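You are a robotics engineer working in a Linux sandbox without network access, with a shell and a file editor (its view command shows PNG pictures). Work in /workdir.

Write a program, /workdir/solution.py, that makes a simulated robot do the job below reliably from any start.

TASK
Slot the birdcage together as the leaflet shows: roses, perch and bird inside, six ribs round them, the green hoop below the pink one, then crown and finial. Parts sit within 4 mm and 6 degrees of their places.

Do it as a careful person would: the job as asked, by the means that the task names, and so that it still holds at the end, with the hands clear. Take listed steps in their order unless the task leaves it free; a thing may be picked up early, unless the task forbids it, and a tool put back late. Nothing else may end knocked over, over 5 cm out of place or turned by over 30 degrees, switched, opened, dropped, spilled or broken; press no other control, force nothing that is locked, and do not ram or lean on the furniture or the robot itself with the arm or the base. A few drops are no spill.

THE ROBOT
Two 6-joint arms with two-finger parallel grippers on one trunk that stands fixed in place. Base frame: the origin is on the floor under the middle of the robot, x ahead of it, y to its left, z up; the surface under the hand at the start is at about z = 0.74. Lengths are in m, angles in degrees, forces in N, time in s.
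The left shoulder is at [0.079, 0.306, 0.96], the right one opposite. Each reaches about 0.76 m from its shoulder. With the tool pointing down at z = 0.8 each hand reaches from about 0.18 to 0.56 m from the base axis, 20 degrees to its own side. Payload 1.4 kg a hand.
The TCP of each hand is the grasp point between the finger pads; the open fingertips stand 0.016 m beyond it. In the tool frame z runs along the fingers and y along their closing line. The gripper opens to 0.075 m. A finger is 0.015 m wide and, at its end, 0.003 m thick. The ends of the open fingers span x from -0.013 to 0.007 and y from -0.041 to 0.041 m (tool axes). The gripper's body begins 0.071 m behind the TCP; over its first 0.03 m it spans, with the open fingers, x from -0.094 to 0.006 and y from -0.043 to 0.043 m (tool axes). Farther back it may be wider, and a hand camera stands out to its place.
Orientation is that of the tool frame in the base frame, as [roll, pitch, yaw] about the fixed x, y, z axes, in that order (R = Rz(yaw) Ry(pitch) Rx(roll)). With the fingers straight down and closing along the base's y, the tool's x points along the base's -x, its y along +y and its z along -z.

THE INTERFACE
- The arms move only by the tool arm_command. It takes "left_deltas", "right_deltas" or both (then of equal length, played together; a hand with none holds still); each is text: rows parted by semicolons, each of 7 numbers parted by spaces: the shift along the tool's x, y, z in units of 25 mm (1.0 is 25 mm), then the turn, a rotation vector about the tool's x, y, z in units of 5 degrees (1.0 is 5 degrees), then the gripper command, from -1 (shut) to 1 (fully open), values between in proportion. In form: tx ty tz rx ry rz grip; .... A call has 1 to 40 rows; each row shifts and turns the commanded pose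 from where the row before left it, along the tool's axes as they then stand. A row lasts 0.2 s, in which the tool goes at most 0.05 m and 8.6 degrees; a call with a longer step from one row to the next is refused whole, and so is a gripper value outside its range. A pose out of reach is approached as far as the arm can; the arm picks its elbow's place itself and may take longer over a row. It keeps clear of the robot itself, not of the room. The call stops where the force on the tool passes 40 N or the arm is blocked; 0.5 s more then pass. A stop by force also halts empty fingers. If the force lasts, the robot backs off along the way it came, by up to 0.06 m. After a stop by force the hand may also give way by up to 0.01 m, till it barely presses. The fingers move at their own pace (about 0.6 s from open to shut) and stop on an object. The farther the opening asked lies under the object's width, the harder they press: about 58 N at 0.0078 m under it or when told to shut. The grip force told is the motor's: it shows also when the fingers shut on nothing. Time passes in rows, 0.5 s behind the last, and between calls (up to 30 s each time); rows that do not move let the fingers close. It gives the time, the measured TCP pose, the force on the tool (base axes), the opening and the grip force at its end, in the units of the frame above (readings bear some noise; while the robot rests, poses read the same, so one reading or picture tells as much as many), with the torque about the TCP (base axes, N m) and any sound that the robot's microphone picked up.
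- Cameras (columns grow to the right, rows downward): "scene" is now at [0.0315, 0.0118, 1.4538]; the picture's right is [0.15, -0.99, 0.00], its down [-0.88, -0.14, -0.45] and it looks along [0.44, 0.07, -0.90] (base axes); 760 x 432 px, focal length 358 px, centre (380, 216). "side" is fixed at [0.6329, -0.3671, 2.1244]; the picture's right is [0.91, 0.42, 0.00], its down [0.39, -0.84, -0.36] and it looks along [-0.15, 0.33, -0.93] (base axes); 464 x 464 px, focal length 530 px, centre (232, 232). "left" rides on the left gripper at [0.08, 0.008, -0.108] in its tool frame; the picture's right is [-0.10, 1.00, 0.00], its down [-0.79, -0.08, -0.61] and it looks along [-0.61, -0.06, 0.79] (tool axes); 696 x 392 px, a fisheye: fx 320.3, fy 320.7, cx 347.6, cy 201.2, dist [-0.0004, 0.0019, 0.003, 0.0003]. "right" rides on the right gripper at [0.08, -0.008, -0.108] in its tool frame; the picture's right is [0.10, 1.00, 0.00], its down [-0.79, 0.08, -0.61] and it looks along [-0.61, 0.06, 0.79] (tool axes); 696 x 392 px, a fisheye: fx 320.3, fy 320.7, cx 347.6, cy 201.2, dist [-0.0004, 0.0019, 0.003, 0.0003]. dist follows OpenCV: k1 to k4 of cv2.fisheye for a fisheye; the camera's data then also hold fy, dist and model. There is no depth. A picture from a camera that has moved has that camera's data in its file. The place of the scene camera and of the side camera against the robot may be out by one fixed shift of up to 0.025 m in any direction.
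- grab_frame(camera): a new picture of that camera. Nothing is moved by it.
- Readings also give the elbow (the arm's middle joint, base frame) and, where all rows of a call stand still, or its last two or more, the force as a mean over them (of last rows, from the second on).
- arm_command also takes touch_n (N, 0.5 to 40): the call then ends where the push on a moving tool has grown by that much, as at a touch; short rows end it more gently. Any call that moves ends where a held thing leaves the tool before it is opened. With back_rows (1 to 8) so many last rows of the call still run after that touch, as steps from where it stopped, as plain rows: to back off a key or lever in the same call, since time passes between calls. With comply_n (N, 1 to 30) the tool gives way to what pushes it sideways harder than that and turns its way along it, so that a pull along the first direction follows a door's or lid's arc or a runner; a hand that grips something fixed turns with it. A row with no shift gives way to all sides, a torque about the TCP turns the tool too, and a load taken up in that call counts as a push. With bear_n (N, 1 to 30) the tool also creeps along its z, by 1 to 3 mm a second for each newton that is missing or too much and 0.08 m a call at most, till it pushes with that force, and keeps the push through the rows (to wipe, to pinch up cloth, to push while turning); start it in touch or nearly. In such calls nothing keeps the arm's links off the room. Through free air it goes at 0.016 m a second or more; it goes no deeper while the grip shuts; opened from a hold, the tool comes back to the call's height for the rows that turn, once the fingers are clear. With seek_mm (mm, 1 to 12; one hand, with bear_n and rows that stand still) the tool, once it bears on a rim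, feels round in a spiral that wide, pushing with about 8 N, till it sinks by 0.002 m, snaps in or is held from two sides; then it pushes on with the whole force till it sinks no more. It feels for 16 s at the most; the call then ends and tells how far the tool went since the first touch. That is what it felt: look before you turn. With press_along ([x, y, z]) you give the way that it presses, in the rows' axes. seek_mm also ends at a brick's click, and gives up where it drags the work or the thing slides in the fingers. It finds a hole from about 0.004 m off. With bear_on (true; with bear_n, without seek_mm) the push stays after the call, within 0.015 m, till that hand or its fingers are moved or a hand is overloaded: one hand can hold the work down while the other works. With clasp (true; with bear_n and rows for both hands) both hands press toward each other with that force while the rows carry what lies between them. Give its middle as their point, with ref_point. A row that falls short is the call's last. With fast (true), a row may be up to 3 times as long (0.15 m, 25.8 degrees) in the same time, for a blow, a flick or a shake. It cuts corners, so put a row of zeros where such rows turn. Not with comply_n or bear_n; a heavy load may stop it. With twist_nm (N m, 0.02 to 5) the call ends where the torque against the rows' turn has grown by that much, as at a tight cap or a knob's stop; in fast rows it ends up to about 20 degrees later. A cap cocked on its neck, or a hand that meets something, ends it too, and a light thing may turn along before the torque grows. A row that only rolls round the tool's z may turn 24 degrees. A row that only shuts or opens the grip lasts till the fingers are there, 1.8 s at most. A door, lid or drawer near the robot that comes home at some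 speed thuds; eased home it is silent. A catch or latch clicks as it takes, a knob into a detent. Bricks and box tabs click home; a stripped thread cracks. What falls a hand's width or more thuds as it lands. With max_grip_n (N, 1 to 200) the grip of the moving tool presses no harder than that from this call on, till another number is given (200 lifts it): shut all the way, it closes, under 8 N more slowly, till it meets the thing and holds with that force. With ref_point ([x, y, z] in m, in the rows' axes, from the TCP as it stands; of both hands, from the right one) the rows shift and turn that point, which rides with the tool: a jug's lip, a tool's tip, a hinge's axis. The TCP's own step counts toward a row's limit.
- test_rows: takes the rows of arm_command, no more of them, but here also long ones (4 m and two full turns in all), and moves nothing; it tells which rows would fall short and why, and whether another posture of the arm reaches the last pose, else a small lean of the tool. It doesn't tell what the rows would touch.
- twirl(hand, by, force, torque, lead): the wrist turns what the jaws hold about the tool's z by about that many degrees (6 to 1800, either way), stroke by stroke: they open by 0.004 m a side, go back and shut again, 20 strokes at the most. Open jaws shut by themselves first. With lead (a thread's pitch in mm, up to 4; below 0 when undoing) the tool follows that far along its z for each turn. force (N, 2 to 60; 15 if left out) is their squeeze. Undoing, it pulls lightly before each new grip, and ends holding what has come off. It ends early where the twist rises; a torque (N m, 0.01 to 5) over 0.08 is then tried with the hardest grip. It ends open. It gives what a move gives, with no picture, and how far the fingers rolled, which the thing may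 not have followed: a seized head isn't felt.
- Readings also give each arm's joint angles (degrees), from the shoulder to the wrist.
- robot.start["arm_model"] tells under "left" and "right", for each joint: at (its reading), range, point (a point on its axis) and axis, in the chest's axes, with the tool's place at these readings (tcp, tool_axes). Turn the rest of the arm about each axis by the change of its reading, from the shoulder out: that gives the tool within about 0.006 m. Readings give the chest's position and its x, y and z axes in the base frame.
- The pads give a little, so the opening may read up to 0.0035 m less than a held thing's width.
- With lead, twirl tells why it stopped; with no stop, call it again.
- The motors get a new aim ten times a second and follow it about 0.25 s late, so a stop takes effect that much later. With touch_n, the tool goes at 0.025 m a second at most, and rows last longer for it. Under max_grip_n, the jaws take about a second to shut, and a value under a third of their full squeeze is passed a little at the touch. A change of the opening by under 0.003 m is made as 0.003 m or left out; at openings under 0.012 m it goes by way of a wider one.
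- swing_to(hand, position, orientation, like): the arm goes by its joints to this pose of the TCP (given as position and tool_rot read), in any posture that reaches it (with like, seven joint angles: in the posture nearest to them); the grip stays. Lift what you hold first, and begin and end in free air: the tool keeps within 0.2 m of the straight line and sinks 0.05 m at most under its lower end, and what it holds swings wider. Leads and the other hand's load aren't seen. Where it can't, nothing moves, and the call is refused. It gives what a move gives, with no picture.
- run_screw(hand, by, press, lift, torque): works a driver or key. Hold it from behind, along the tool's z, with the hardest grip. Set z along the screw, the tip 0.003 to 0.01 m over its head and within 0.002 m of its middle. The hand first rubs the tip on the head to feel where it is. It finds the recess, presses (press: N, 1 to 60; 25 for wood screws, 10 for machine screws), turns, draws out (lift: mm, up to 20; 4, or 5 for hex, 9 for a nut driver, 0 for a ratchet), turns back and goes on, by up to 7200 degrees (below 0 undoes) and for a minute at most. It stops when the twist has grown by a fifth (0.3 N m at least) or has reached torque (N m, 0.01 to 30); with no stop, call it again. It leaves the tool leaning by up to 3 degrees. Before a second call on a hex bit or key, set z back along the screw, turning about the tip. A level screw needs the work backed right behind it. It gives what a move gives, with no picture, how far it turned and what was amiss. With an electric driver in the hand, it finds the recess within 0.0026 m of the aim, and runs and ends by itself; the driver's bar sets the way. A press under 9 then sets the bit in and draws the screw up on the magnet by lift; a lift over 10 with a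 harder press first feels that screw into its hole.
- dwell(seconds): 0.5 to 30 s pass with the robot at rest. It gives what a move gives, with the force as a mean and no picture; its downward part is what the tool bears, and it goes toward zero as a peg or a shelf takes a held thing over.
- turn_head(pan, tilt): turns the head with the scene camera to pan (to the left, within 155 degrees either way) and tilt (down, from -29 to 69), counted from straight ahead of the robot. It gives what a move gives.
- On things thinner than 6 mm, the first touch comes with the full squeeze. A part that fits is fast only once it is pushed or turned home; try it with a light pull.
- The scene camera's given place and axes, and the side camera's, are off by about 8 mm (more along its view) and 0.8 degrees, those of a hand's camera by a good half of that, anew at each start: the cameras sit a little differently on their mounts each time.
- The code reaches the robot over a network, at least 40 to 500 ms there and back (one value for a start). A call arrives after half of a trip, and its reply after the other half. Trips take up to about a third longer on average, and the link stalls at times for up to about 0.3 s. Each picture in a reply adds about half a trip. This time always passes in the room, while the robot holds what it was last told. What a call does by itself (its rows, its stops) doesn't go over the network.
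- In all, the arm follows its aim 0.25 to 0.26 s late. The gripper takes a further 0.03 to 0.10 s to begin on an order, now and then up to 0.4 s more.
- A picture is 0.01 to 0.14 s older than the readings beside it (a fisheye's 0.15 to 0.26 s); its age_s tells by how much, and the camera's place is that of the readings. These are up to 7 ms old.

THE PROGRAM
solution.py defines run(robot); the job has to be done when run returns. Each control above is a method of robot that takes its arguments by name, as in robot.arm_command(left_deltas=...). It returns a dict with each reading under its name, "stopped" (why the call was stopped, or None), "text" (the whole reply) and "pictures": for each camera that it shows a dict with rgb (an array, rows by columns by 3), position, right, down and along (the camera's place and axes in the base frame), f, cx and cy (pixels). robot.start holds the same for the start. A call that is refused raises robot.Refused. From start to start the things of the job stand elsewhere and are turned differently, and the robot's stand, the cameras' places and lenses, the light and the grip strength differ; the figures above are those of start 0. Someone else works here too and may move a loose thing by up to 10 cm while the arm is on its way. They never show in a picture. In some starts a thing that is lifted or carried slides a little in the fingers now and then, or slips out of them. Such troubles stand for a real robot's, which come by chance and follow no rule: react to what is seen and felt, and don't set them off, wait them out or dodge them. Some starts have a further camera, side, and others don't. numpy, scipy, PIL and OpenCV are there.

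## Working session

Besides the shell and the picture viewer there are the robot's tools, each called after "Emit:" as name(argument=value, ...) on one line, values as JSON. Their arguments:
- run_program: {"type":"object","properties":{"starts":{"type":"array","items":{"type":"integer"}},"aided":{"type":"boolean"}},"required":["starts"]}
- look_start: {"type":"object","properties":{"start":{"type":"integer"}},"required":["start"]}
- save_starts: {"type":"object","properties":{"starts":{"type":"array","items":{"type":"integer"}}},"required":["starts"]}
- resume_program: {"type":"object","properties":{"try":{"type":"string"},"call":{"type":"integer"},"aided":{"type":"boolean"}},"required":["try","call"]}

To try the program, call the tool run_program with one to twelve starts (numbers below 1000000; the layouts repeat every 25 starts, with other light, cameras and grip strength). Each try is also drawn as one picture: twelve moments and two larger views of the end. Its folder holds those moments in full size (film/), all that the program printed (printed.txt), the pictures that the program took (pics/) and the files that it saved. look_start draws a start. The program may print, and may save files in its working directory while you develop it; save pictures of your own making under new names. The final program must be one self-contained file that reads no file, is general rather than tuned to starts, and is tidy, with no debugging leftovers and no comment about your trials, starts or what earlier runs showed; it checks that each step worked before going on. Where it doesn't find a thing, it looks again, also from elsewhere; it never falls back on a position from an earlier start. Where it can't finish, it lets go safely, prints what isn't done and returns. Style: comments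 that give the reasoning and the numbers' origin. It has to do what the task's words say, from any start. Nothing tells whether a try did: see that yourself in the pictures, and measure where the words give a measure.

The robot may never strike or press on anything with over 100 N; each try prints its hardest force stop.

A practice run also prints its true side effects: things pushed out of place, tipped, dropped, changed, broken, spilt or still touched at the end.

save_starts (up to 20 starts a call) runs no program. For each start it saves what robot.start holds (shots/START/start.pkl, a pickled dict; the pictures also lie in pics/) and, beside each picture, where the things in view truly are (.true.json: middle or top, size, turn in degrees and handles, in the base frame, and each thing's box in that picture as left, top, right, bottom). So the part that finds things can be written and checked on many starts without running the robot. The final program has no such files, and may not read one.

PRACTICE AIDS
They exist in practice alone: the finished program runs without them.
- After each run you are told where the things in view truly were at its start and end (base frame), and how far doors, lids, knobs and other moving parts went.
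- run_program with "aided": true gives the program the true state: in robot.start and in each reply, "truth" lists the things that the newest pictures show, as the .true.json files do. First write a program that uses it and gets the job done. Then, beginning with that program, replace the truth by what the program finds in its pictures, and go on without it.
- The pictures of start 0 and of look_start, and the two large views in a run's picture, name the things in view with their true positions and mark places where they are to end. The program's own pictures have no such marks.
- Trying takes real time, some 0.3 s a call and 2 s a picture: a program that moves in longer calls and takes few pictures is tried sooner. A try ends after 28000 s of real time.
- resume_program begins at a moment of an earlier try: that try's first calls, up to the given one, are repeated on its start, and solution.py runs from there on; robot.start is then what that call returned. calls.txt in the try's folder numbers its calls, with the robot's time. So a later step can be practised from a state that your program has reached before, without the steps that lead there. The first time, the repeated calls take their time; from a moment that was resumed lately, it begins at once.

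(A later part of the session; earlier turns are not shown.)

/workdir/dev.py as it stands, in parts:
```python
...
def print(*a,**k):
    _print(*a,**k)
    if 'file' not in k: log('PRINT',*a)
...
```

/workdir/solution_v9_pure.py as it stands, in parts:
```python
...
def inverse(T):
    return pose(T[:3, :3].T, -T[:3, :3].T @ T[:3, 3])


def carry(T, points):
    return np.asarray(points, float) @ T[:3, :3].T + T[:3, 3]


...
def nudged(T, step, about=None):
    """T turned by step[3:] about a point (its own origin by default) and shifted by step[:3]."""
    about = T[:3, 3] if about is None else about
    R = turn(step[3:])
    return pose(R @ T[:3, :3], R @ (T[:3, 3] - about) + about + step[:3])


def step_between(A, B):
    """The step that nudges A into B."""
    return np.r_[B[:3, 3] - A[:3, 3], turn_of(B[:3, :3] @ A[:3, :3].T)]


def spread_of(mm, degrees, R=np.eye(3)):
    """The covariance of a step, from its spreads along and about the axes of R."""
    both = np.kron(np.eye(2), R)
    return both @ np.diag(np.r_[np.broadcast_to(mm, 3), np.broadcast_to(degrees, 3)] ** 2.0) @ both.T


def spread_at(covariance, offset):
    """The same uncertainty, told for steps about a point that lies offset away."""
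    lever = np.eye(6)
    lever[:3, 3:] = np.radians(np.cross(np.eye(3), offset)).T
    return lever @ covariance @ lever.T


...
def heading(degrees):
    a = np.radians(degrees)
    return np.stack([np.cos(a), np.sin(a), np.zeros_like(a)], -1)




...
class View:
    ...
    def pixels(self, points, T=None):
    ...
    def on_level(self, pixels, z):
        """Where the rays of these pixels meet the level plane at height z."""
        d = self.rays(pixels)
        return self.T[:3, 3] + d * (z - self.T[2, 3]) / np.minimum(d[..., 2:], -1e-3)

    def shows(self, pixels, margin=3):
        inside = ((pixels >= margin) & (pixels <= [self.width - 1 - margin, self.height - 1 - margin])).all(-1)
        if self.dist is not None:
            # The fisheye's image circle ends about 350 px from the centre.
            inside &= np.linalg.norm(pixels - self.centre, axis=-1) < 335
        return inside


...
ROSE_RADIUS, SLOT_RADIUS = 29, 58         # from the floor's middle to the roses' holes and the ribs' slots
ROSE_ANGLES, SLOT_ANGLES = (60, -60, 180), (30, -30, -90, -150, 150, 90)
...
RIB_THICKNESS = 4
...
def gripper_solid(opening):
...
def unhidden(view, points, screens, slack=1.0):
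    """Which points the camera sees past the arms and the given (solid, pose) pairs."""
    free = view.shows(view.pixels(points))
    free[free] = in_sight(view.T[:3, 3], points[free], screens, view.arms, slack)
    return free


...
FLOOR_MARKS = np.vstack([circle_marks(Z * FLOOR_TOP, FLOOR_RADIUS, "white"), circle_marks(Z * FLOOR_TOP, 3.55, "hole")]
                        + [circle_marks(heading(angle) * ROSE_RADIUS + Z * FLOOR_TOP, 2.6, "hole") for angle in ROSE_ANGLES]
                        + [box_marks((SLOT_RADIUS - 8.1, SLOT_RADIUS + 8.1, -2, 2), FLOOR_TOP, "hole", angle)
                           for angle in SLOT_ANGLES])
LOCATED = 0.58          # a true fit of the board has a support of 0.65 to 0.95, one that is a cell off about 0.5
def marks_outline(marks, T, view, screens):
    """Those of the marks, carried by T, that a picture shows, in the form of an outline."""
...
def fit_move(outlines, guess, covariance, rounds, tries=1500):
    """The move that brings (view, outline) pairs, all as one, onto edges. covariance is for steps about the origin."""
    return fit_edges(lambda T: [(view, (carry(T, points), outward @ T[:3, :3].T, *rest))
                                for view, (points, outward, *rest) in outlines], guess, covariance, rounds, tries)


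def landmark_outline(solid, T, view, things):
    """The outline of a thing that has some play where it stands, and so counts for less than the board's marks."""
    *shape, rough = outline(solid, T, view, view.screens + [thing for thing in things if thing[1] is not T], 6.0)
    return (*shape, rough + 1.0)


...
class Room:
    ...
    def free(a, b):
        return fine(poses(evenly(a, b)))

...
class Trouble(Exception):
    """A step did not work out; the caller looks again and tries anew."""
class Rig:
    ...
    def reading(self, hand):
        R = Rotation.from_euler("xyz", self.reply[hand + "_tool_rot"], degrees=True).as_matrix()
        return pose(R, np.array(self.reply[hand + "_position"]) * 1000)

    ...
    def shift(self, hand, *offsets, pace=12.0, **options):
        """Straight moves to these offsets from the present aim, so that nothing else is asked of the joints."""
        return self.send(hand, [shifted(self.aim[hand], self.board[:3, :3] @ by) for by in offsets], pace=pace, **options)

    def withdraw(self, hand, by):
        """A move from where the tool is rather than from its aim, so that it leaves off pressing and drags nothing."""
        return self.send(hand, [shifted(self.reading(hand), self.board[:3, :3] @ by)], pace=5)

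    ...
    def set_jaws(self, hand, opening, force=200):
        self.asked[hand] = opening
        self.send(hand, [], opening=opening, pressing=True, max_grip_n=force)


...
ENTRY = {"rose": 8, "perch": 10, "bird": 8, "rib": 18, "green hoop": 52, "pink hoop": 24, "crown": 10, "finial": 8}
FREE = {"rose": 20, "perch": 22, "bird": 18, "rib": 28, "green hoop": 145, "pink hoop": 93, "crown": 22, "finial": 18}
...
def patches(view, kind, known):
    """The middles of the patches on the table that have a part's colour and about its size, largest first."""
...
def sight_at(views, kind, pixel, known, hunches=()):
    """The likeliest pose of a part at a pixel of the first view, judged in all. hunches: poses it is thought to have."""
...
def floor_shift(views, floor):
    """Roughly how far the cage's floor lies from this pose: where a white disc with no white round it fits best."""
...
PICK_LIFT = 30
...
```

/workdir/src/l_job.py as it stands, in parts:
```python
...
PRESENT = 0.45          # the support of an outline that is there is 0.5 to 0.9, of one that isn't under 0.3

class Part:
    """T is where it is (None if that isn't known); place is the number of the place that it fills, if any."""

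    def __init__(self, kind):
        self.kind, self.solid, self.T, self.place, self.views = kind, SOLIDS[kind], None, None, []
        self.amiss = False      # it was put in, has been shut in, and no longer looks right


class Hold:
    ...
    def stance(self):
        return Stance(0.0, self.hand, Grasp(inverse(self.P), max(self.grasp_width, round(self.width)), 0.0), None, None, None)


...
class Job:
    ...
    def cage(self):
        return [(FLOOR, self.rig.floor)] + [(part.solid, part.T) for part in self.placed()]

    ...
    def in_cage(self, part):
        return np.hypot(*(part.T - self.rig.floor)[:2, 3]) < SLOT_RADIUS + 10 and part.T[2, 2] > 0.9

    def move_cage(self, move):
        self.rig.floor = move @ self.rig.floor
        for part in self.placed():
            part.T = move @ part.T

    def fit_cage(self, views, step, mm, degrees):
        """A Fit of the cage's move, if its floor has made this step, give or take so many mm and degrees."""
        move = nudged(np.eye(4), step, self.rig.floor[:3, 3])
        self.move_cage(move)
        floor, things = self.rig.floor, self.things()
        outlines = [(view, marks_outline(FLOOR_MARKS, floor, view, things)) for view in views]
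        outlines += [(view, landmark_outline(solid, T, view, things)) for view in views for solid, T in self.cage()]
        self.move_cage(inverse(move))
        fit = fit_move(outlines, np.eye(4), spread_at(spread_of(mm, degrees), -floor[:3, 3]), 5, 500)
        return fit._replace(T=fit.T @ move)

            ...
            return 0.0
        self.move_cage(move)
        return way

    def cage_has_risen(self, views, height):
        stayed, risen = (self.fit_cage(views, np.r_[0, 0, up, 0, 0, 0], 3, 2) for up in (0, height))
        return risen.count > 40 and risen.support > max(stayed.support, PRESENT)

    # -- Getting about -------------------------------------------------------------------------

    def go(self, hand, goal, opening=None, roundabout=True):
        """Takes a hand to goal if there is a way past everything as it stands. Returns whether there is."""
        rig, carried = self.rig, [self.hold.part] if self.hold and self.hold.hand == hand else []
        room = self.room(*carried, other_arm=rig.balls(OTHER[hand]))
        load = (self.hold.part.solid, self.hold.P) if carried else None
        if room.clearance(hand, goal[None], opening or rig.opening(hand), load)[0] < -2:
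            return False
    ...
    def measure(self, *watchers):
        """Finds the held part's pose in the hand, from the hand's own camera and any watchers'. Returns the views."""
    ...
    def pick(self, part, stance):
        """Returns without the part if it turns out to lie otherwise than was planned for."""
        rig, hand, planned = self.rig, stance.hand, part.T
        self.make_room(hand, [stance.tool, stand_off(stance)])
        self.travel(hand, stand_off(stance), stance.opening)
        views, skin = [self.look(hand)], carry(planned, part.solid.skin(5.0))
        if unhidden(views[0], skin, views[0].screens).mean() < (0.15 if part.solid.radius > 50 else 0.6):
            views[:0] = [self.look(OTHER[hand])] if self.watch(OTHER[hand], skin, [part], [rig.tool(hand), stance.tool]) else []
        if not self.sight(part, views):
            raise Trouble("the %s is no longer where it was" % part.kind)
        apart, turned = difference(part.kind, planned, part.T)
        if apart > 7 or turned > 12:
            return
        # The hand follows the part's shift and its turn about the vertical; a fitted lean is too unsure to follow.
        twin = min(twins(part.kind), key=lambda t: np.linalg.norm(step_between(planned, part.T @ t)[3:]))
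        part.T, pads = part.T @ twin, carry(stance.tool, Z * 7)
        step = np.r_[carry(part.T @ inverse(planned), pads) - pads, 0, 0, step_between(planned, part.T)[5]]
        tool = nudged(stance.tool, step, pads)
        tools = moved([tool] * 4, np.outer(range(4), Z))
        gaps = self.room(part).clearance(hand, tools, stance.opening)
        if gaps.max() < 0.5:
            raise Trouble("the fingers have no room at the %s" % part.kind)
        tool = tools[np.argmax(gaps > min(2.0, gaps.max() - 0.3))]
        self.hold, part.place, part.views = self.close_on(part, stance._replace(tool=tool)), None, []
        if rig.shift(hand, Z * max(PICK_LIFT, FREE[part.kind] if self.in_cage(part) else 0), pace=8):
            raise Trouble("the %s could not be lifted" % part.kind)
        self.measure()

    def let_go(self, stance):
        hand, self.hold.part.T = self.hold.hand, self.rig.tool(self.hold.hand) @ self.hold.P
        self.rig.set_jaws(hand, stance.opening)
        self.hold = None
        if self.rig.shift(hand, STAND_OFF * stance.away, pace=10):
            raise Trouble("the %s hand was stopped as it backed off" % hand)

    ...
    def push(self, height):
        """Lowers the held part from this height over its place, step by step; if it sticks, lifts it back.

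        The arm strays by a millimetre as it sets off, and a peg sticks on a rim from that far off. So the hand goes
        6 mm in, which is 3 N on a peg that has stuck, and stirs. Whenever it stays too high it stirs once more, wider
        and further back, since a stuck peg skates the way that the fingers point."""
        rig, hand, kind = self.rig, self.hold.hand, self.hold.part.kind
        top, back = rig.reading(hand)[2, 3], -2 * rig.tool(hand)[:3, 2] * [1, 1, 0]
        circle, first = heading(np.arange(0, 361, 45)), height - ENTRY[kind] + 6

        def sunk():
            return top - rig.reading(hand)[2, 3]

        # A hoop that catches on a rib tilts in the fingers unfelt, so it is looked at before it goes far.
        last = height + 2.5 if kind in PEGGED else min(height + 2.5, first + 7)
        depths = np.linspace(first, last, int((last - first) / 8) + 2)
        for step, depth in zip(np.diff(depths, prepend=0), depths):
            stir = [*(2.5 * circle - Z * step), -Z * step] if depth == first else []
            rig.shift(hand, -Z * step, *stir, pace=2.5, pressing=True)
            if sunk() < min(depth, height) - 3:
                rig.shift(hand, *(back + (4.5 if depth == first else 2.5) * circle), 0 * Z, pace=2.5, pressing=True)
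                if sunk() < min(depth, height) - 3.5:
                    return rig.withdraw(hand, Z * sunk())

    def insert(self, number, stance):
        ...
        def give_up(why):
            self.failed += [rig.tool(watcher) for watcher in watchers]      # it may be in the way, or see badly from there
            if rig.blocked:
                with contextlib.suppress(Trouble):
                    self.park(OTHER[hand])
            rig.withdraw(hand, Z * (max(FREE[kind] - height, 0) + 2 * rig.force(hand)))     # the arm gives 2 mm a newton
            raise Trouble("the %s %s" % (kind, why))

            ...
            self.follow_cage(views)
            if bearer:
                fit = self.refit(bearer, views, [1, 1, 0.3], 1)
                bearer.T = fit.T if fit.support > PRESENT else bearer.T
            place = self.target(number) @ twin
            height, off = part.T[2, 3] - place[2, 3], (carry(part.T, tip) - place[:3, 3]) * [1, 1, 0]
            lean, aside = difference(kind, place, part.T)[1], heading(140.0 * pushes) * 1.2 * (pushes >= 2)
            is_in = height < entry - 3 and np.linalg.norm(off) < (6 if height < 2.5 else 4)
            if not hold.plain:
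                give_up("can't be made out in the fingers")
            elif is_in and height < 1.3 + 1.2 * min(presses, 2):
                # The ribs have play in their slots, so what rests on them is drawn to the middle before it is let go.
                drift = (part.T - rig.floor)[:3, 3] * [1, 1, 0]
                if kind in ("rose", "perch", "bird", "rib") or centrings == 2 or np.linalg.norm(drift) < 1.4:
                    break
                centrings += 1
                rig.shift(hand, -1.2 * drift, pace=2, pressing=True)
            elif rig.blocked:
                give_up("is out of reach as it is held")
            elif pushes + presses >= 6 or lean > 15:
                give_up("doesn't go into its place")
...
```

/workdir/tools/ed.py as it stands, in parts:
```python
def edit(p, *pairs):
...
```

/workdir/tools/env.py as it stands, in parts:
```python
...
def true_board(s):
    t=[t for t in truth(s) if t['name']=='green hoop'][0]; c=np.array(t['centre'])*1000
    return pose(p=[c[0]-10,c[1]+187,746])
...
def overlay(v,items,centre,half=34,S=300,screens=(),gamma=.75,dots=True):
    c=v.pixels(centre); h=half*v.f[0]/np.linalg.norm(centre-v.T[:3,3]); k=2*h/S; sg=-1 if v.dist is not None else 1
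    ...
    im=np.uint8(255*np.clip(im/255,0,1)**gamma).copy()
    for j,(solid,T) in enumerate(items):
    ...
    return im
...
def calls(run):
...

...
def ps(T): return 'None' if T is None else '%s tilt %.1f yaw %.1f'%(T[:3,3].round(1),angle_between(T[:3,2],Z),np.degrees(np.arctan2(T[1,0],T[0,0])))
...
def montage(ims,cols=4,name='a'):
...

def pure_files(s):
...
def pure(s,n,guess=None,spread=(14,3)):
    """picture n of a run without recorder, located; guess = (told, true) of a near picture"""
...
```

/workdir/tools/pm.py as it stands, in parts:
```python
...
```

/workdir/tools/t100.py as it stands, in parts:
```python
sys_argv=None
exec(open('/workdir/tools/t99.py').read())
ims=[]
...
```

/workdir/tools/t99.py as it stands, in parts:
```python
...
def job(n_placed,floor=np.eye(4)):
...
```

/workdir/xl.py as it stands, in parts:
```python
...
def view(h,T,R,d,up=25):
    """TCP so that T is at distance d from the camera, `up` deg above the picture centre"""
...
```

Emit:
resume_program(try="024_start74", call=230)

```text
start 74: the program ran to its end; ended at 404 s after 6 calls; force stops 0; side effects: cage rib is still touched; picture: runs/027_start74/film.png
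truly, at the start (base frame, m): small pink rose middle [0.346, 0.018, 0.762], turned 25.0 degrees; small pink rose middle [0.458, 0.078, 0.762], turned -115.0 degrees; small pink rose middle [0.33, -0.076, 0.762], turned -3.0 degrees; gilt perch middle [0.306, -0.212, 0.751], turned 54.0 degrees; blue wooden bird middle [0.312, -0.123, 0.751], turned -114.0 degrees; white cage rib middle [0.536, 0.295, 0.839], turned -180.0 degrees; white cage rib middle [0.536, 0.249, 0.839], turned -180.0 degrees; white cage rib middle [0.536, 0.203, 0.839], turned -180.0 degrees; white cage rib middle [0.536, 0.157, 0.839], turned -180.0 degrees; white cage rib middle [0.536, 0.111, 0.839], turned -180.0 degrees; white cage rib middle [0.536, 0.065, 0.839], turned -180.0 degrees; green hoop middle [0.545, -0.267, 0.757], turned -90.0 degrees; pink hoop middle [0.545, -0.446, 0.757], turned -90.0 degrees; gilt crown middle [0.384, -0.307, 0.756], turned -95.0 degrees; white finial middle [0.343, -0.369, 0.766], turned 162.0 degrees; teal craft board middle [0.5, -0.08, 0.753], turned -90.0 degrees
truly, at the end (base frame, m): small pink rose middle [0.506, -0.08, 0.778], turned 10.0 degrees; small pink rose middle [0.55, -0.055, 0.778], turned -56.0 degrees; small pink rose middle [0.55, -0.105, 0.778], turned -48.0 degrees; gilt perch middle [0.535, -0.079, 0.79], turned 146.0 degrees; blue wooden bird middle [0.535, -0.079, 0.834], turned -70.0 degrees; white cage rib middle [0.571, -0.059, 0.844], turned 30.0 degrees; white cage rib middle [0.536, 0.249, 0.839], turned -180.0 degrees; white cage rib middle [0.536, 0.203, 0.839], turned -180.0 degrees; white cage rib middle [0.536, 0.157, 0.839], turned -180.0 degrees; white cage rib middle [0.536, 0.111, 0.839], turned -180.0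 degrees; white cage rib middle [0.536, -0.124, 0.875], turned -90.0 degrees; green hoop middle [0.545, -0.267, 0.757], turned -90.0 degrees; pink hoop middle [0.545, -0.446, 0.757], turned -90.0 degrees; gilt crown middle [0.384, -0.307, 0.756], turned -95.0 degrees; white finial middle [0.343, -0.369, 0.766], turned 162.0 degrees; birdcage floor middle [0.535, -0.08, 0.758], turned -90.0 degrees
start aim [0. 0. 0.] pos [0. 0. 0.] rot [0. 0. 0.] F [0.4 0.8 0.5] w 13.5 57N 
soft aim [0. 0. 0.] pos [ 0.  -0.1 -0.3] rot [0. 0. 0.] F [-0.4 -0.2  2.3] w 14.3 10N 
up8 aim [0. 0. 8.] pos [-0.8 -0.2  4.9] rot [-0.2  0.3  0. ] F [ 1.1 -0.7 -1.4] w 14.3 10N 
up16 aim [ 0.  0. 16.] pos [-1.5 -0.3 14. ] rot [ 0.1  0.1 -0. ] F [ 0.3 -0.2 -0.5] w 14.3 10N 
up30 aim [ 0.  0. 30.] pos [-1.6 -0.1 28. ] rot [ 0.2  0.  -0. ] F [-0.2 -0.9 -0.2] w 14.3 9N 
hard aim [ 0.  0. 30.] pos [-0.4  0.8 29. ] rot [ 0.2 -0.1 -0. ] F [-0.6  0.1 -0.4] w 13.5 57N
```

```bash
cd /workdir; export OMP_NUM_THREADS=1 OPENBLAS_NUM_THREADS=1; cp solution_v9_pure.py solution.py; rm variant.txt
cat > /tmp/e2.py <<'E'
exec(open('/workdir/tools/ed.py').read())
edit('src/l_job.py',(("    def fit_cage(self","    # -- Getting about"),'''    def fit_cage(self, views, mm, degrees, shift=0 * Z, yaw=0):
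        """The cage's move over the mat, and its support, if it is this shift and yaw give or take so many mm and degrees."""
        guess = nudged(np.eye(4), np.r_[shift, 0, 0, yaw], self.rig.floor[:3, 3])
        self.move_cage(guess)
        floor, things = self.rig.floor, self.things()
        outlines = [(view, marks_outline(FLOOR_MARKS, floor, view, things)) for view in views]
        outlines += [(view, landmark_outline(solid, T, view, things)) for view in views for solid, T in self.cage()]
        self.move_cage(inverse(guess))
        fit = fit_move(outlines, np.eye(4), spread_at(spread_of([mm, mm, 0.01], [0.01, 0.01, degrees]), -floor[:3, 3]), 5, 500)
        return nudged(np.eye(4), step_between(np.eye(4), fit.T @ guess) * [1, 1, 0, 0, 0, 1]), fit.support * (fit.count > 100)

    def follow_cage(self, views):
        """The floor lies loose, and a few newtons slide it. Moves it, with all that is in, to where close views show it."""
        floor = self.rig.floor
        views = [view for view in views if view.located and np.linalg.norm((view.T - floor)[:3, 3]) < 450]
        move, support = self.fit_cage(views, 2.5, 1.5)
        if support < LOCATED:
            move, support = self.fit_cage(views, 12, 6)
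        if views and support < LOCATED:
            # Slots and ribs fit again every 60 degrees, so it takes the best of all turns to tell which is which.
            jump = floor_shift(views, floor)
            far = max((self.fit_cage(views, 6, 8, jump, yaw) for yaw in range(-60, 61, 20)), key=lambda found: found[1])
            move, support = far if far[1] > max(LOCATED, support + 0.1) else (move, support)
        # The parts have play in their seats, so it takes a good sight of the floor itself to tell a small move.
        marks = sum(len(marks_outline(FLOOR_MARKS, floor, view, self.things())[0]) for view in views)
        slots = carry(floor, heading(SLOT_ANGLES) * SLOT_RADIUS)
        if support > PRESENT and np.linalg.norm(carry(move, slots) - slots, axis=1).max() > (1.2 if marks > 120 else 4.0):
            self.move_cage(move)

'''),
('''        if rig.shift(hand, Z * max(PICK_LIFT, FREE[part.kind] if self.in_cage(part) else 0), pace=8):
            raise Trouble("the %s could not be lifted" % part.kind)
        self.measure()
''','''        if part.kind == "rib" and part.T[2, 2] > 0.99:
            self.draw_out(stance)
        elif rig.shift(hand, Z * max(PICK_LIFT, FREE[part.kind] if self.in_cage(part) else 0), pace=8):
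            raise Trouble("the %s could not be lifted" % part.kind)
        self.measure()

    def draw_out(self, stance):
        """Lifts the held rib out of its slot, and makes sure that it has come free.

        If the tab rubs, the soft wrist tips and so binds it the more; the hand then hardly rises, and would drag the
        floor along. Held lightly by its edges the rib rights itself between the pads, and else a stir frees it."""
        rig, hand = self.rig, self.hold.hand
        bottom, by_edges = rig.reading(hand)[2, 3], self.hold.grasp_width > RIB_THICKNESS

        def risen():
            return rig.reading(hand)[2, 3] - bottom

        if by_edges:
            rig.set_jaws(hand, 0, 6)
        for step, least in ((14, 7), (PICK_LIFT - 14, ENTRY["rib"] + 3)):        # a free hand stays up to 5 mm short
            rig.shift(hand, Z * step, pace=5, pressing=True)
            for radius in (4.5, 6):
                if risen() < least:
                    rig.shift(hand, *(radius * CIRCLE), 0 * Z, pace=4, pressing=True)
            if risen() < least:
                rig.withdraw(hand, -Z * risen())
                self.let_go(stance)
                raise Trouble("the rib sticks in its slot")
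        if by_edges:
            rig.set_jaws(hand, 0)
'''),
("        circle, first = heading(np.arange(0, 361, 45)), height - ENTRY[kind] + 6\n","        first = height - ENTRY[kind] + 6\n"),
("2.5 * circle - Z","2.5 * CIRCLE - Z"),("2.5) * circle)","2.5) * CIRCLE)"),
("\n\nclass Part:","\nCIRCLE = heading(np.arange(0, 361, 45))     # the way that a hand stirs\n\n\nclass Part:"),
('''            if not hold.plain:
                give_up("can't be made out in the fingers")
''','''            if not hold.plain:
                give_up("can't be made out in the fingers")
            elif np.abs(step_between(stance.tool @ inverse(stance.grasp.G), place)).max() > 20:
                give_up("needs another approach, since the cage has moved")
'''))
E
python /tmp/e2.py; sed -n 1,12p src/l_job.py; cat runs/024_start78/printed.txt; cat runs/024_start82/printed.txt; python tools/pm.py 78 50-97 c8
```

```text
# ----------------------------------------------------------------------------------------------
# The job
# ----------------------------------------------------------------------------------------------

TOUCH = 10              # N; the force that the motors tell wanders by about 4
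PRESENT = 0.45          # the support of an outline that is there is 0.5 to 0.9, of one that isn't under 0.3

CIRCLE = heading(np.arange(0, 361, 45))     # the way that a hand stirs


class Part:
    """T is where it is (None if that isn't known); place is the number of the place that it fills, if any."""
Trying again, as the right hand was stopped on its way: stopped in row 4 (right hand): the held thing left the tool; the commanded pose is now the measured one
Not in place: bird, rib, rib, rib, rib, rib, rib, green hoop, pink hoop, crown, finial
Trying again, as the perch is no longer where it was
Trying again, as the fingers shut to 14 mm on the bird
Trying again, as the left hand was stopped on its way: stopped in row 15 (left hand): the held thing left the tool; the commanded pose is now the measured one
Not in place: bird, rib, green hoop, pink hoop, crown, finial
```

View /workdir/v/a.png

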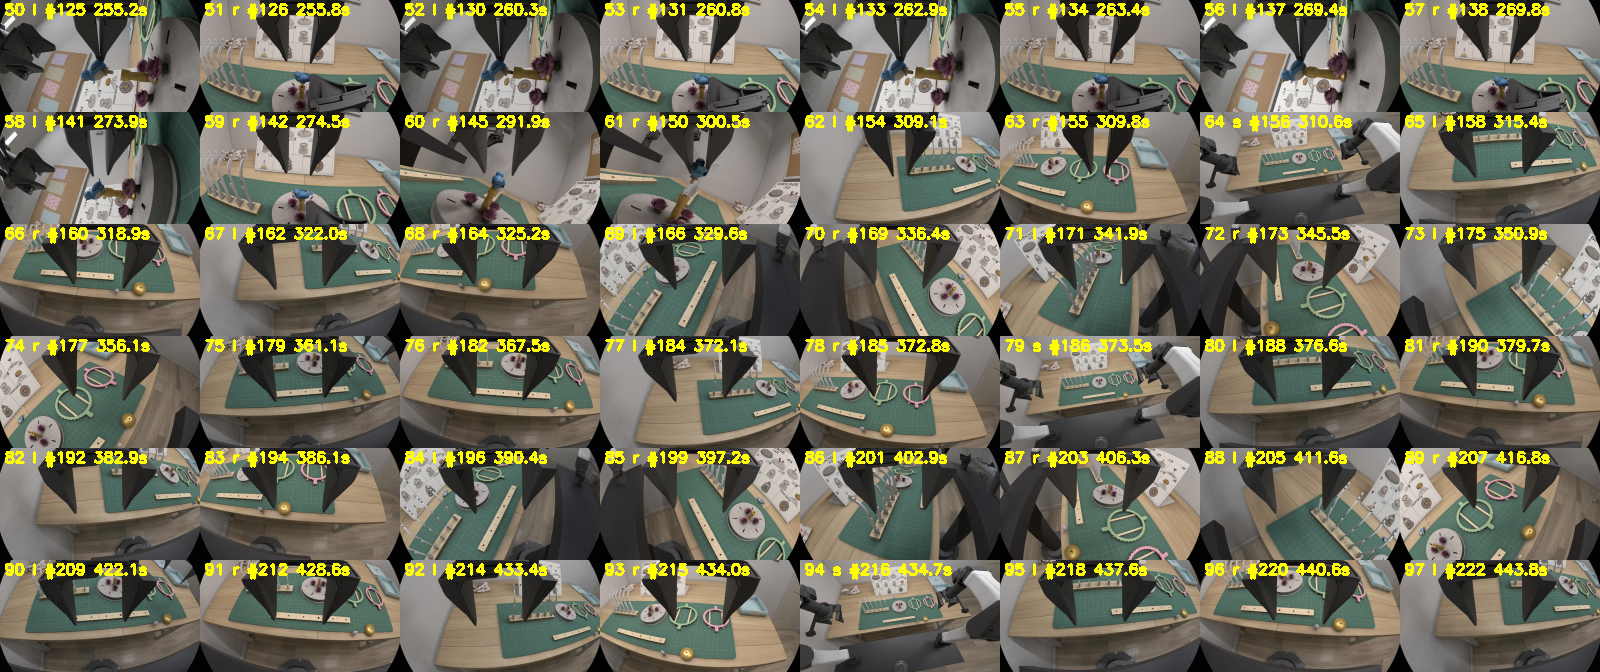

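```bash
cd /workdir; export OMP_NUM_THREADS=1 OPENBLAS_NUM_THREADS=1; sed -n 1,40p src/c_board.py; grep -n -A12 "^def support_under\|^def ground_under" src/*.py | cut -d- -f3- | head -50; cat > tools/t101.py <<'E'
exec(open('/workdir/tools/t99.py').read())
B=true_board(78); p=carry(inverse(B),[690,-33,751]); print(p); J=job(4); ims=[]; V=[]
for n in range(62,77):
    v=pure(78,n,None,(14,3) if n!=64 else (25,3)); 
    if v.hand in HANDS: v.screens=[(BEAM,inverse(B)),(gripper_solid(75),v.tool)]
    if v.shows(v.pixels(p[None]))[0]:
        px=patches(v,'bird',J.things()); print(n,v.hand,'%.2f'%v.support,'unhidden',unhidden(v,p[None],v.screens),'dist %.0f'%np.linalg.norm(v.T[:3,3]-p),'patches',v.on_level(px,10).round() if len(px) else None)
        s=sight_at([v],'bird',v.pixels(p),J.things()); print('    sight %.2f'%s.score,ps(s.T))
        im=overlay(v,[(SOLIDS['bird'],s.T)] if s.T is not None else [],p,70,320); cv2.putText(im,str(n),(3,13),0,.5,(0,255,255),1); ims.append(im)
ims.append(cv2.resize(cv2.imread(pure_files(78)[0][60])[::-1,::-1][:,150:542],(320,320)))
montage(ims,5)
E
python tools/t101.py
```

```text
# ----------------------------------------------------------------------------------------------
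# The craft board. Its frame is the one that all work is done in: origin on the mat under the middle
# of the cage floor, x away from the robot, z up. The sizes were measured against the mat's grid.
# ----------------------------------------------------------------------------------------------

MAT = (-214.8, 145.4, -449.6, 449.6)      # x from, x to, y from, y to
MAT_THICKNESS, TABLE_HEIGHT, TABLE_FRONT = 6, 740, -250
GRID, CELL = (-195, 125, -430, 430), 20   # the outermost grid lines, and their pitch
FLOOR_RADIUS, FLOOR_TOP = 82, 25.2
ROSE_RADIUS, SLOT_RADIUS = 29, 58         # from the floor's middle to the roses' holes and the ribs' slots
ROSE_ANGLES, SLOT_ANGLES = (60, -60, 180), (30, -30, -90, -150, 150, 90)
RACK, RACK_TOP = (-35, 5.5, 125, 395.5), 20
STRIP, STRIP_TOP = (-178.2, -151.6, -139.8, 200.3), 12
STRIP_HOLES = [(-165, y, STRIP_TOP) for y in range(-120, 181, 60)]
RAILS = [((-60, 80, y + side - 4, y + side + 4), 8) for y in (-187, -366) for side in (-34, 34)]   # under the hoops
BATTENS = [(RACK, RACK_TOP), (STRIP, STRIP_TOP), *RAILS]


def in_box(p, box, grow=0.0):
    return ((p[..., 0] > box[0] - grow) & (p[..., 0] < box[1] + grow)
            & (p[..., 1] > box[2] - grow) & (p[..., 1] < box[3] + grow))


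def ground_under(points, grow=2.0):
    return np.where(in_box(points, MAT, grow), 0.0, -MAT_THICKNESS)


def support_under(points, grow=0.0):
    """The height of what a thing would come to lie on: table, mat, a batten or the cage's floor."""
    z = np.where(np.hypot(points[..., 0], points[..., 1]) < FLOOR_RADIUS + grow, FLOOR_TOP, ground_under(points, grow))
    for box, top in BATTENS:
        z = np.where(in_box(points, box, grow), top, z)
    return z


def mat_mask(view):
    """The mat is the only teal thing: green well over red, blue between the two."""
    r, g, b = cv2.split(cv2.GaussianBlur(view.rgb, (0, 0), 1.2) + 4)
src/c_board.py:26:def ground_under(points, grow=2.0):
    return np.where(in_box(points, MAT, grow), 0.0, -MAT_THICKNESS)


src/c_board.py:30:def support_under(points, grow=0.0):
    """The height of what a thing would come to lie on: table, mat, a batten or the cage's floor."""
    z = np.where(np.hypot(points[..., 0], points[..., 1]) < FLOOR_RADIUS + grow, FLOOR_TOP, ground_under(points, grow))
    for box, top in BATTENS:
        z = np.where(in_box(points, box, grow), top, z)
    return z


def mat_mask(view):
    """The mat is the only teal thing: green well over red, blue between the two."""
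    r, g, b = cv2.split(cv2.GaussianBlur(view.rgb, (0, 0), 1.2) + 4)
    return (g > 1.14 * r) & (g > 0.99 * b) & (b > 0.93 * r) & (g > 20)

[155.  47.   5.]
62 left 0.82 unhidden [ True] dist 738 patches None
    sight 0.39 [136.2  50.3  15.1] tilt 103.9 yaw -89.6
63 right 0.76 unhidden [False] dist 705 patches [[161.  43.  10.]]
    sight 0.19 [145.9  40.2  11.1] tilt 90.0 yaw -90.0
64 scene 0.89 unhidden [ True] dist 964 patches None
    sight 0.55 [177.2  52.4  -0.5] tilt 73.1 yaw -72.1
65 left 0.68 unhidden [False] dist 627 patches None
    sight 0.19 [111.7  55.6  26.2] tilt 135.0 yaw 180.0
66 right 0.60 unhidden [False] dist 609 patches None
    sight 0.19 [105.5  28.   15.1] tilt 105.0 yaw -120.0
67 left 0.67 unhidden [ True] dist 736 patches [[159.  61.  10.]]
    sight 0.42 [160.8  71.8   4.8] tilt 74.5 yaw -40.2
68 right 0.62 unhidden [False] dist 698 patches None
    sight 0.19 [151.   64.7  20.6] tilt 120.0 yaw -105.0
69 left 0.81 unhidden [ True] dist 531 patches [[162.  50.  10.]]
    sight 0.61 [143.2  42.2   8.4] tilt 104.6 yaw 112.2
70 right 0.78 unhidden [ True] dist 516 patches [[157.  45.  10.]]
    sight 0.62 [143.4  42.7   8.9] tilt 106.5 yaw 110.4
71 left 0.77 unhidden [ True] dist 624 patches None
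    sight 0.21 [192.   32.8   1.5] tilt 76.0 yaw -30.0
72 right 0.71 unhidden [False] dist 576 patches None
    sight 0.20 [140.2  69.5   0.9] tilt 46.0 yaw -165.0
73 left 0.79 unhidden [ True] dist 513 patches [[155.  65.  10.]]
    sight 0.44 [147.3  38.6  13.1] tilt 116.4 yaw 117.3
74 right 0.75 unhidden [ True] dist 489 patches [[160.  43.  10.]]
    sight 0.69 [143.3  42.9   8.6] tilt 105.4 yaw 111.0
75 left 0.61 unhidden [False] dist 600 patches [[163.  41.  10.]]
    sight 0.19 [106.8  44.7  11.1] tilt 90.0 yaw -135.0
76 right 0.64 unhidden [False] dist 591 patches None
    sight 0.19 [107.7  37.3  11.1] tilt 90.0 yaw -120.0
```

View /workdir/v/a.png

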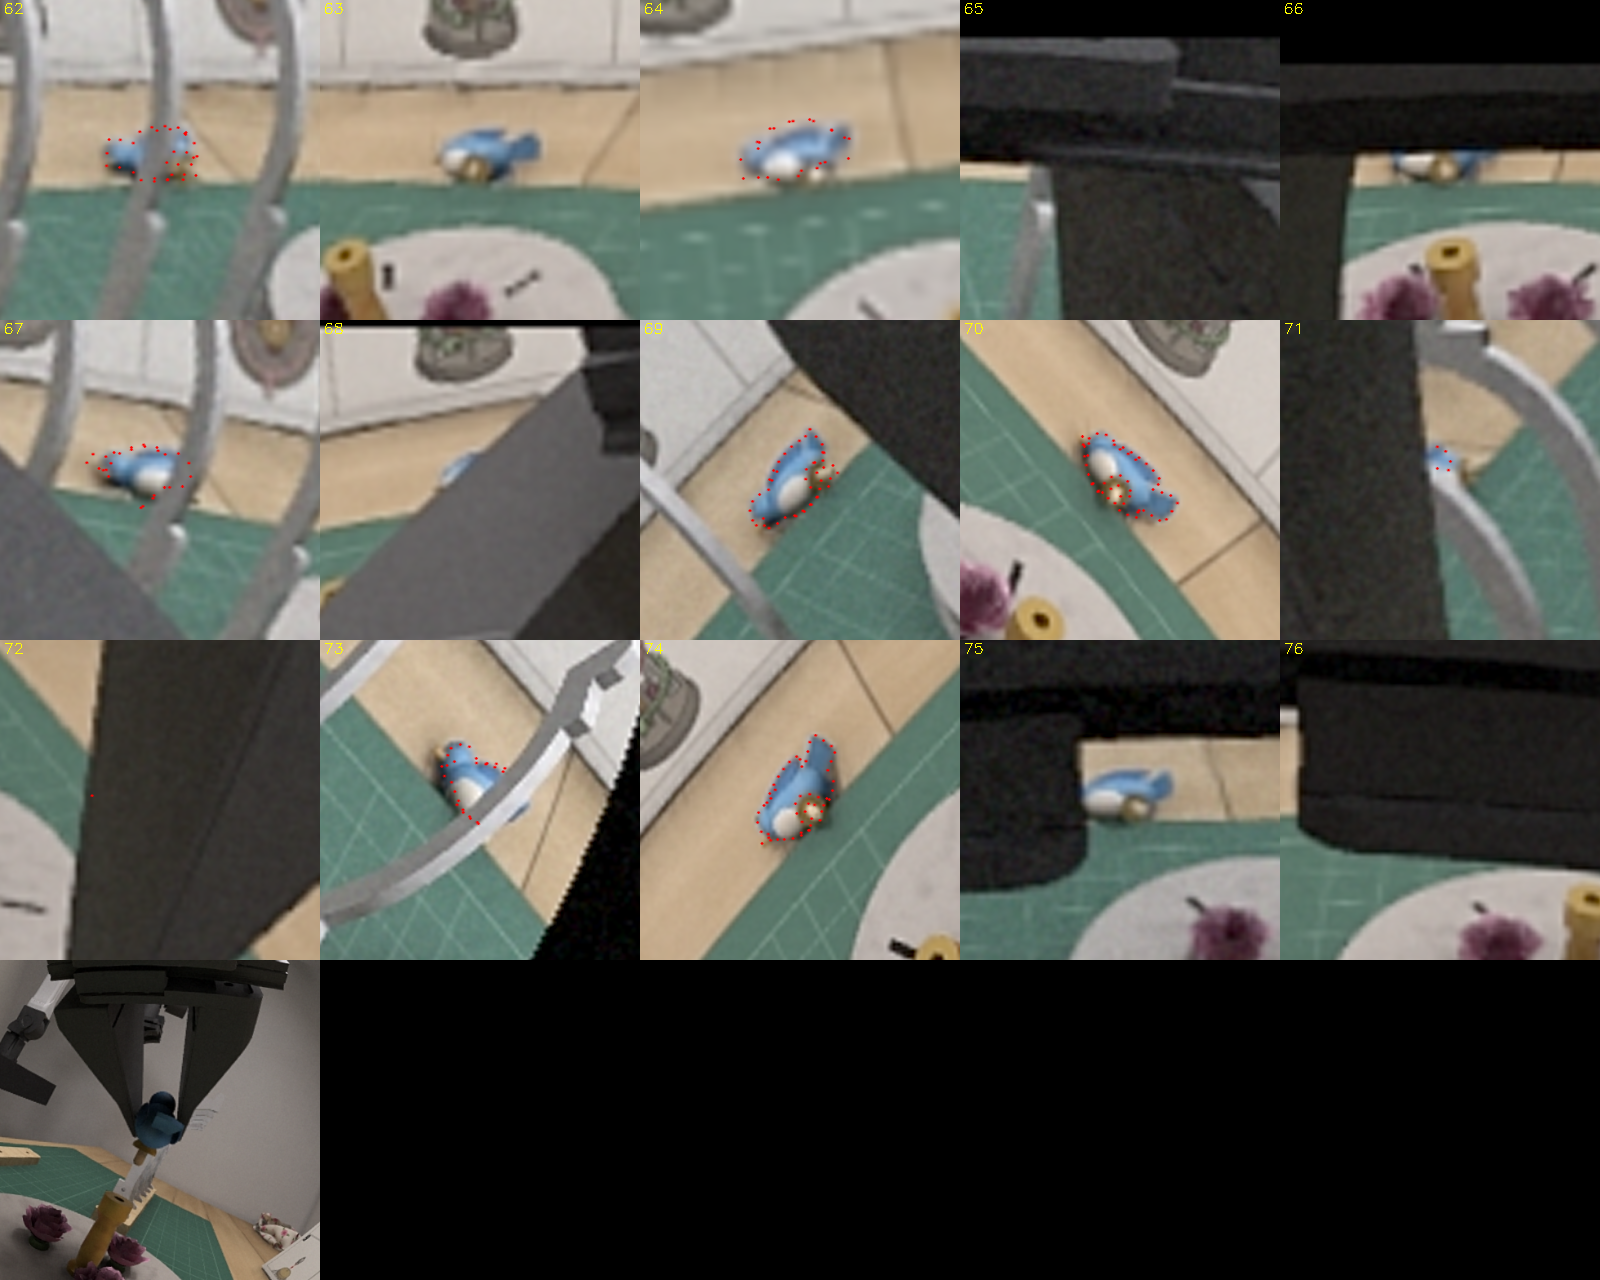

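```bash
cd /workdir; export OMP_NUM_THREADS=1 OPENBLAS_NUM_THREADS=1; cat tools/t46.py; cat src/k_plan.py | sed -n 1,100p; python - <<'E'
import sys; sys.argv=['x']
exec(open('/workdir/tools/env.py').read())
f,g=pure_files(82); print(len(f)); print([l.strip() for l in open('/workdir/runs/024_start82/calls.txt')][-3:])
E
python tools/pm.py 82 164-195 c8
```

```text
# kinematic dry run with travel. usage: t46.py [-v] layouts...
exec(open('/workdir/tools/env.py').read())
PIC=start(0)['pictures']; BASE={h:View(PIC[h]) for h in HANDS}
class Bot:
    Refused=KeyError
    def __init__(s,st): s.T={h:read_pose(st,h) for h in HANDS}; s.w=dict.fromkeys(HANDS,75.); s.block=dict.fromkeys(HANDS,0.); s.clock=0; s.n=0; s.rows=0; s.trace=[]
    def reply(s):
        r=dict(stopped=None,clock=s.clock)
        for h in HANDS: r.update({h+'_position':s.T[h][:3,3]/1000,h+'_tool_rot':Rotation.from_matrix(s.T[h][:3,:3]).as_euler('xyz',degrees=True),h+'_grip_width':s.w[h]/1000,h+'_wrist_force':[0,0,1]})
        return r
    def arm_command(s,**k):
        h='left' if 'left_deltas' in k else 'right'; rows=np.array([x.split() for x in k[h+'_deltas'].split(';')],float)
        for r in rows:
            assert np.linalg.norm(r[:3])*25<50 and np.linalg.norm(r[3:6])*5<8.6
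            T=s.T[h]@pose(turn(r[3:6]*5),r[:3]*25); q=joints_for(h,T)[0]
            if min((q-JOINT_LOW).min(),(JOINT_HIGH-q).min())<0: print('[OUT OF REACH',h,q.round(),']',end=' '); s.clock+=2; return dict(s.reply(),**{'out of reach':'short'})
            s.T[h]=T; s.w[h]=max((r[6]+1)*37.5,s.block[h]); s.trace.append((h,s.T[h]))
        s.clock+=.2*len(rows)+.8; s.n+=1; s.rows+=len(rows); return s.reply()
class NoError:
    last_joints=np.zeros(6)
    def __init__(s,h,dq): s.h,s.dq=h,dq
    def true_pose(s,r): return chain(s.h,joints_for(s.h,r)[0]+s.dq)[2],np.eye(6)
    def reading_for(s,T): return chain(s.h,joints_for(s.h,T)[0]-s.dq)[2]
    def moved_to(s,r): pass
class FakeRig(Rig):
    def __init__(s,n,board):
        s.robot=Bot(start(n)); s.reply=s.robot.reply(); s.board=s.anchor=board; s.blocked=False; s.knocks=dict.fromkeys(HANDS,0); s.floor=np.eye(4); s.error={h:NoError(h,DICE.normal(0,[.7,1,1,1.5,1.7,2.5])+DICE.normal(0,3.5)*np.array([0,-.65,1,-1.1,0,0])) for h in HANDS}; MISREAD.update({h:s.error[h].dq+DICE.normal(0,.8,6) for h in HANDS}); giving_poses.cache_clear(); print(n,{h:e.dq.round() for h,e in s.error.items()}); s.mount=MOUNT; s.aim={h:s.reading(h) for h in HANDS}; s.asked=dict.fromkeys(HANDS,WIDEST); s.pics=0
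    def look(s,h,things=(),cage=()):
        v=copy.copy(BASE[h]); s._expect(h,v); v.located=True; s.pics+=1; return v
def levelled(k,T): return at_rest(k,T,T[:3,3]+Z*100)
def gs(s): return '%s w%d @%s %s o%d c%.1f'%(s.hand[0],s.grasp.width,str(carry(s.grasp.G,Z*7).round().astype(int).tolist()).replace(' ',''),th(s.tool),s.opening,s.cost)
_fw=find_way; _gr=grow_route
def grow_route(*a):
    t=time.time(); r=_gr(*a); print('[RRT %s %s %.0fs]'%(r and len(r),r and round(np.abs(np.diff(r,axis=0)).max(1).sum()),time.time()-t),end=' '); return r
def find_way(*a):
    if len(a)==8: print('[HALF]',end=' ')
    return _fw(*a)
class Dry(Job):
    def __init__(s,n):
        d=pickle.load(open('/workdir/layouts/%d.pkl'%n,'rb')); s.rig=FakeRig(n,nudged(d['board'],np.r_[DICE.normal(0,3,3),0,0,DICE.normal(0,.6)])); s.hold=None; s.last_pick=None; s.failed=[]; s.audit_due=False; s.parts=[Part(k) for k,_ in PLACES]; s.n=n; s.last=None; s.t0=time.time()
        for k,T in d['parts']+[('rib',T) for T in IN_RACK]+list(ON_RAILS.items()): s.lost(k)[0].T=levelled(k,T)
        for h in HANDS: s.park(h)
    def sight(s,p,v): p.T=levelled(p.kind,p.T); return True
    def refit(s,p,*a): return Fit(p.T,np.eye(6),.9,100,.9)
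    def follow_cage(s,v): pass
    def measure(s,*w):
        h=s.hold; g=s.rig; T=g.tool(h.hand)@h.P
        if s.goal is not None and T[2,3]<s.goal: g.robot.T[h.hand]=shifted(g.robot.T[h.hand],Z*(s.goal-T[2,3])); g.reply=g.robot.reply(); g.aim[h.hand]=g.reading(h.hand)
        s.things(); return [s.look(c) for c in (h.hand,*w)]
    goal=None
    def close_on(s,p,st): s.rig.robot.block[st.hand]=st.grasp.width; h=Job.close_on(s,p,st); s.rig.robot.block[OTHER[st.hand]]=0; k=.4 if p.solid.radius>50 else 1; h.P=nudged(h.P,DICE.normal(0,[1,.3,1,1*k,2.5*k,1*k]),Z*7); return h
    def let_go(s,st): s.rig.robot.block[st.hand]=0; Job.let_go(s,st)
    def fetch(s,n):
        if n!=s.last: print('\n%d %s t%d/%ds:'%(s.n,PLACES[n][0][:6],s.rig.robot.clock,time.time()-s.t0),end=' '); s.last=n
        Job.fetch(s,n)
    def pick(s,p,st): print('PICK',p.kind[0],gs(st),end=' '); Job.pick(s,p,st)
    def hand_over(s,m): print('-> meet %.1f'%m.cost,th(m.giver_tool),gs(m.taker),end=' '); Job.hand_over(s,m)
    def put_down(s): print('[PUT DOWN]',end=' '); Job.put_down(s)
    def set_down(s,st): print('-> down',th(st.tool),end=' '); Job.set_down(s,st)
    def insert(s,n,st):
        print('-> in',th(st.tool),'o%d c%.1f'%(st.opening,st.cost),end=' '); s.goal=(st.tool@inverse(st.grasp.G))[2,3]
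        try: Job.insert(s,n,st)
        finally: s.goal=None
    def watch(s,*a):
        r=Job.watch(s,*a)
        if not r: print('[NO WATCH]',end=' ')
        return r
    def search(s,kind=None,earlier=()): raise SystemExit('search')
    def regain(s):
        s.tr=getattr(s,'tr',0)+1; Job.regain(s)
        if s.tr>6: raise SystemExit('too many')
def fit_solid(solid,T,*a,**k): return Fit(T,np.eye(6),.9,100,.9)
if __name__=='__main__':
  for n in [int(a) for a in sys.argv[1:] if a.isdigit()]:
    DICE=np.random.default_rng(n); J=Dry(n%25)
    try: J.assemble(); J.finish()
    except SystemExit as e: print(e)
    b=J.rig.robot; print('\n%d DONE %d/15 clock %d calls %d rows %d pics %d cpu %d'%(n,sum(p.place is not None for p in J.parts),b.clock,b.n,b.rows,J.rig.pics,time.time()-J.t0),flush=True)
# ----------------------------------------------------------------------------------------------
# Planning. A part goes to its place in the hand that picks it up if one grasp serves at both ends;
# else it is stood where, and turned as, it can be taken better, or it changes hands in the air.
# ----------------------------------------------------------------------------------------------

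PICK_LIFT = 30
SIGHT = np.array([-0.33, 0, 0.94])        # in the tool: the camera's best line of sight, clear of the fingertips

Meeting = collections.namedtuple("Meeting", "cost hold giver_tool taker")
Relay = collections.namedtuple("Relay", "cost hold stance")


def either_hand(room, *what):
    return sorted((stance for hand in HANDS for stance in stances(room, hand, *what)), key=lambda s: s.cost)


def direct_pick(picks, placings):
    """The cheapest pick whose hand and grasp also serve at the place, as (cost, pick), or None."""
    best = best_of_each(placings)
    pairs = [(pick.cost + best[key].cost, pick) for key, pick in best_of_each(picks).items() if key in best]
    return min(pairs, key=lambda pair: pair[0], default=None)


@functools.lru_cache(2)
def giving_poses(hand):
    """Easy poses in the space that both arms share (base frame), with a cost that keeps the part low over the table."""
    turns = [tool_turn(*angles) for angles in itertools.product(range(-180, 180, 20), (15, 35, 55, 75), range(-90, 91, 30))]
    spots = np.array(list(itertools.product((290, 345, 400), range(-160, 161, 80), (830, 870, 920, 980))), float)
    poses = np.tile(np.eye(4), (len(spots), len(turns), 1, 1))
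    poses[..., :3, :3], poses[..., :3, 3] = turns, spots[:, None]
    poses = poses.reshape(-1, 4, 4)
    reach = np.minimum(*(joints_for(hand, T)[1] for T in (poses, backed(poses))))
    poses, reach = poses[reach > 15], reach[reach > 15]
    return poses, 25 / np.minimum(reach, 35) + (poses[:, 2, 3] - 830) / 100 + (400 - poses[:, 0, 3]) / 150


def gap_between_grippers(relative, widths):
    """The least gap while the taker comes in open and shuts, and the giver opens. relative: taker in giver."""
    gap = np.inf
    for giver, taker, back in ((SPARE, 0, 0), (0, SPARE, 0), (0, SPARE, 18), (0, 0, 0), (SPARE, 0, -18)):
        (a, r), (b, s) = (gripper_balls(round(min(w + spare, WIDEST))) for w, spare in zip(widths, (giver, taker)))
        gap = min(gap, (cdist(a + Z * min(back, 0), carry(relative, b - Z * max(back, 0))) - r[:, None] - s).min())
        if gap < 4:
            break
    return gap


def near_any(poses, others, mm, degrees):
    """Which of an array of poses lie within so many mm and degrees of one of the others."""
    others = np.reshape(others, (-1, 4, 4))
    cosines = (np.einsum("aij,bij->ab", poses[:, :3, :3], others[:, :3, :3]) - 1) / 2
    return ((cdist(poses[:, :3, 3], others[:, :3, 3]) < mm) & (cosines > np.cos(np.radians(degrees)))).any(1)


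def blindness(eyes, points):
    """A cost for each pose of a hand's camera that misses its point, or has too little mat in view to be located by it."""
    mat = np.tile(np.mgrid[-200:141:40, -440:441:40, :1].reshape(3, -1).T, (len(eyes), 1, 1))
    seen = (np.concatenate([points[:, None], mat], 1) - eyes[:, None, :3, 3]) @ eyes[:, :3, :3]
    outside = np.maximum(angle_between(seen, seen * [1, 0, 1]) - 33, angle_between(seen * [1, 0, 1], Z) - 53)
    steradians = 40 ** 2 * eyes[:, 2, 3] * np.sum((outside[:, 1:] < 0) / np.linalg.norm(seen[:, 1:], axis=-1) ** 3, 1)
    return np.clip(outside[:, 0] / 10, 0, 2) + 1.2 * (steradians < 0.12)


def find_meeting(room, kind, holds, takings, shunned=()):
    """The best way to pass a part from one of the holds to one of the takings of the other hand, or None.

    shunned are tool poses that the giver keeps away from."""
    solid, turns = SOLIDS[kind], twins(kind)[::3 if kind in ROUND else 1]
    pairs = [(hold.cost + taking.cost, hold, taking, inverse(hold.grasp.G) @ twin @ taking.grasp.G)
             for hold in best_of_each(holds).values() for taking in best_of_each(takings).values()
             if hold.hand != taking.hand for twin in turns]
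    # Two grippers can't come from nearly the same side; and the further apart they hold, the safer.
    pairs = sorted((p for p in pairs if p[3][2, 2] < 0.6), key=lambda p: p[0] + 30 / (10 + np.linalg.norm(p[3][:3, 3])))
    givers, found, tried = {}, [], 0
    for cost, hold, taking, relative in pairs[:3000]:
        gap = gap_between_grippers(relative, (hold.grasp.width, taking.grasp.width))
        if gap < 4:
            continue
        if hold.hand not in givers:
            poses, costs = giving_poses(hold.hand)
            poses = inverse(room.board) @ poses
            clear = room.roughly_clear(poses, 20) & ~near_any(poses, shunned, 70, 35)
            givers[hold.hand] = poses[clear], costs[clear]
        poses, costs = givers[hold.hand]
        takers = poses @ relative
        reach = np.minimum(*(joints_for(taking.hand, room.board @ T)[1] for T in (takers, backed(takers))))
        those = np.nonzero(reach > 12)[0]
        those = those[room.roughly_clear(takers[those], 20) & room.roughly_clear(backed(takers[those]), 15)]
        # The taker's camera should have the mat behind the part, and not the bright wall.
        costs = cost + 15 / min(gap, 25) + costs + 25 / np.clip(reach, 1, 35) + 1.5 * (takers[:, 2, :3] @ SIGHT + 1)
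        opening, load = min(taking.grasp.width + SPARE, WIDEST), (solid, inverse(hold.grasp.G))
        for k in those[np.argsort(costs[those])[:12]]:
            (a, r), (b, s) = (arm_balls(hand, room.board, T[None], WIDEST) for hand, T in ((hold.hand, poses[k]), (taking.hand, takers[k])))
            arms_apart = gaps_to_arm(a[:, r > 20], r[r > 20], (b[0, s > 20], s[s > 20])).min() > 10
            if (arms_apart and room.clearance(hold.hand, np.array([poses[k], backed(poses[k])]), 40, load).min() > 18
                    and room.clearance(taking.hand, np.array([takers[k], backed(takers[k])]), opening).min() > 15):
                found.append(Meeting(costs[k], hold, poses[k], taking._replace(tool=takers[k], opening=opening, away=-takers[k, :3, 2])))
                break
        tried += 1
        if len(found) >= 8 or tried > (40 if found else 200):
219
['541 1175.0 s grab_frame', '542 1183.2 s arm_command', '543 1186.1 s arm_command']
```

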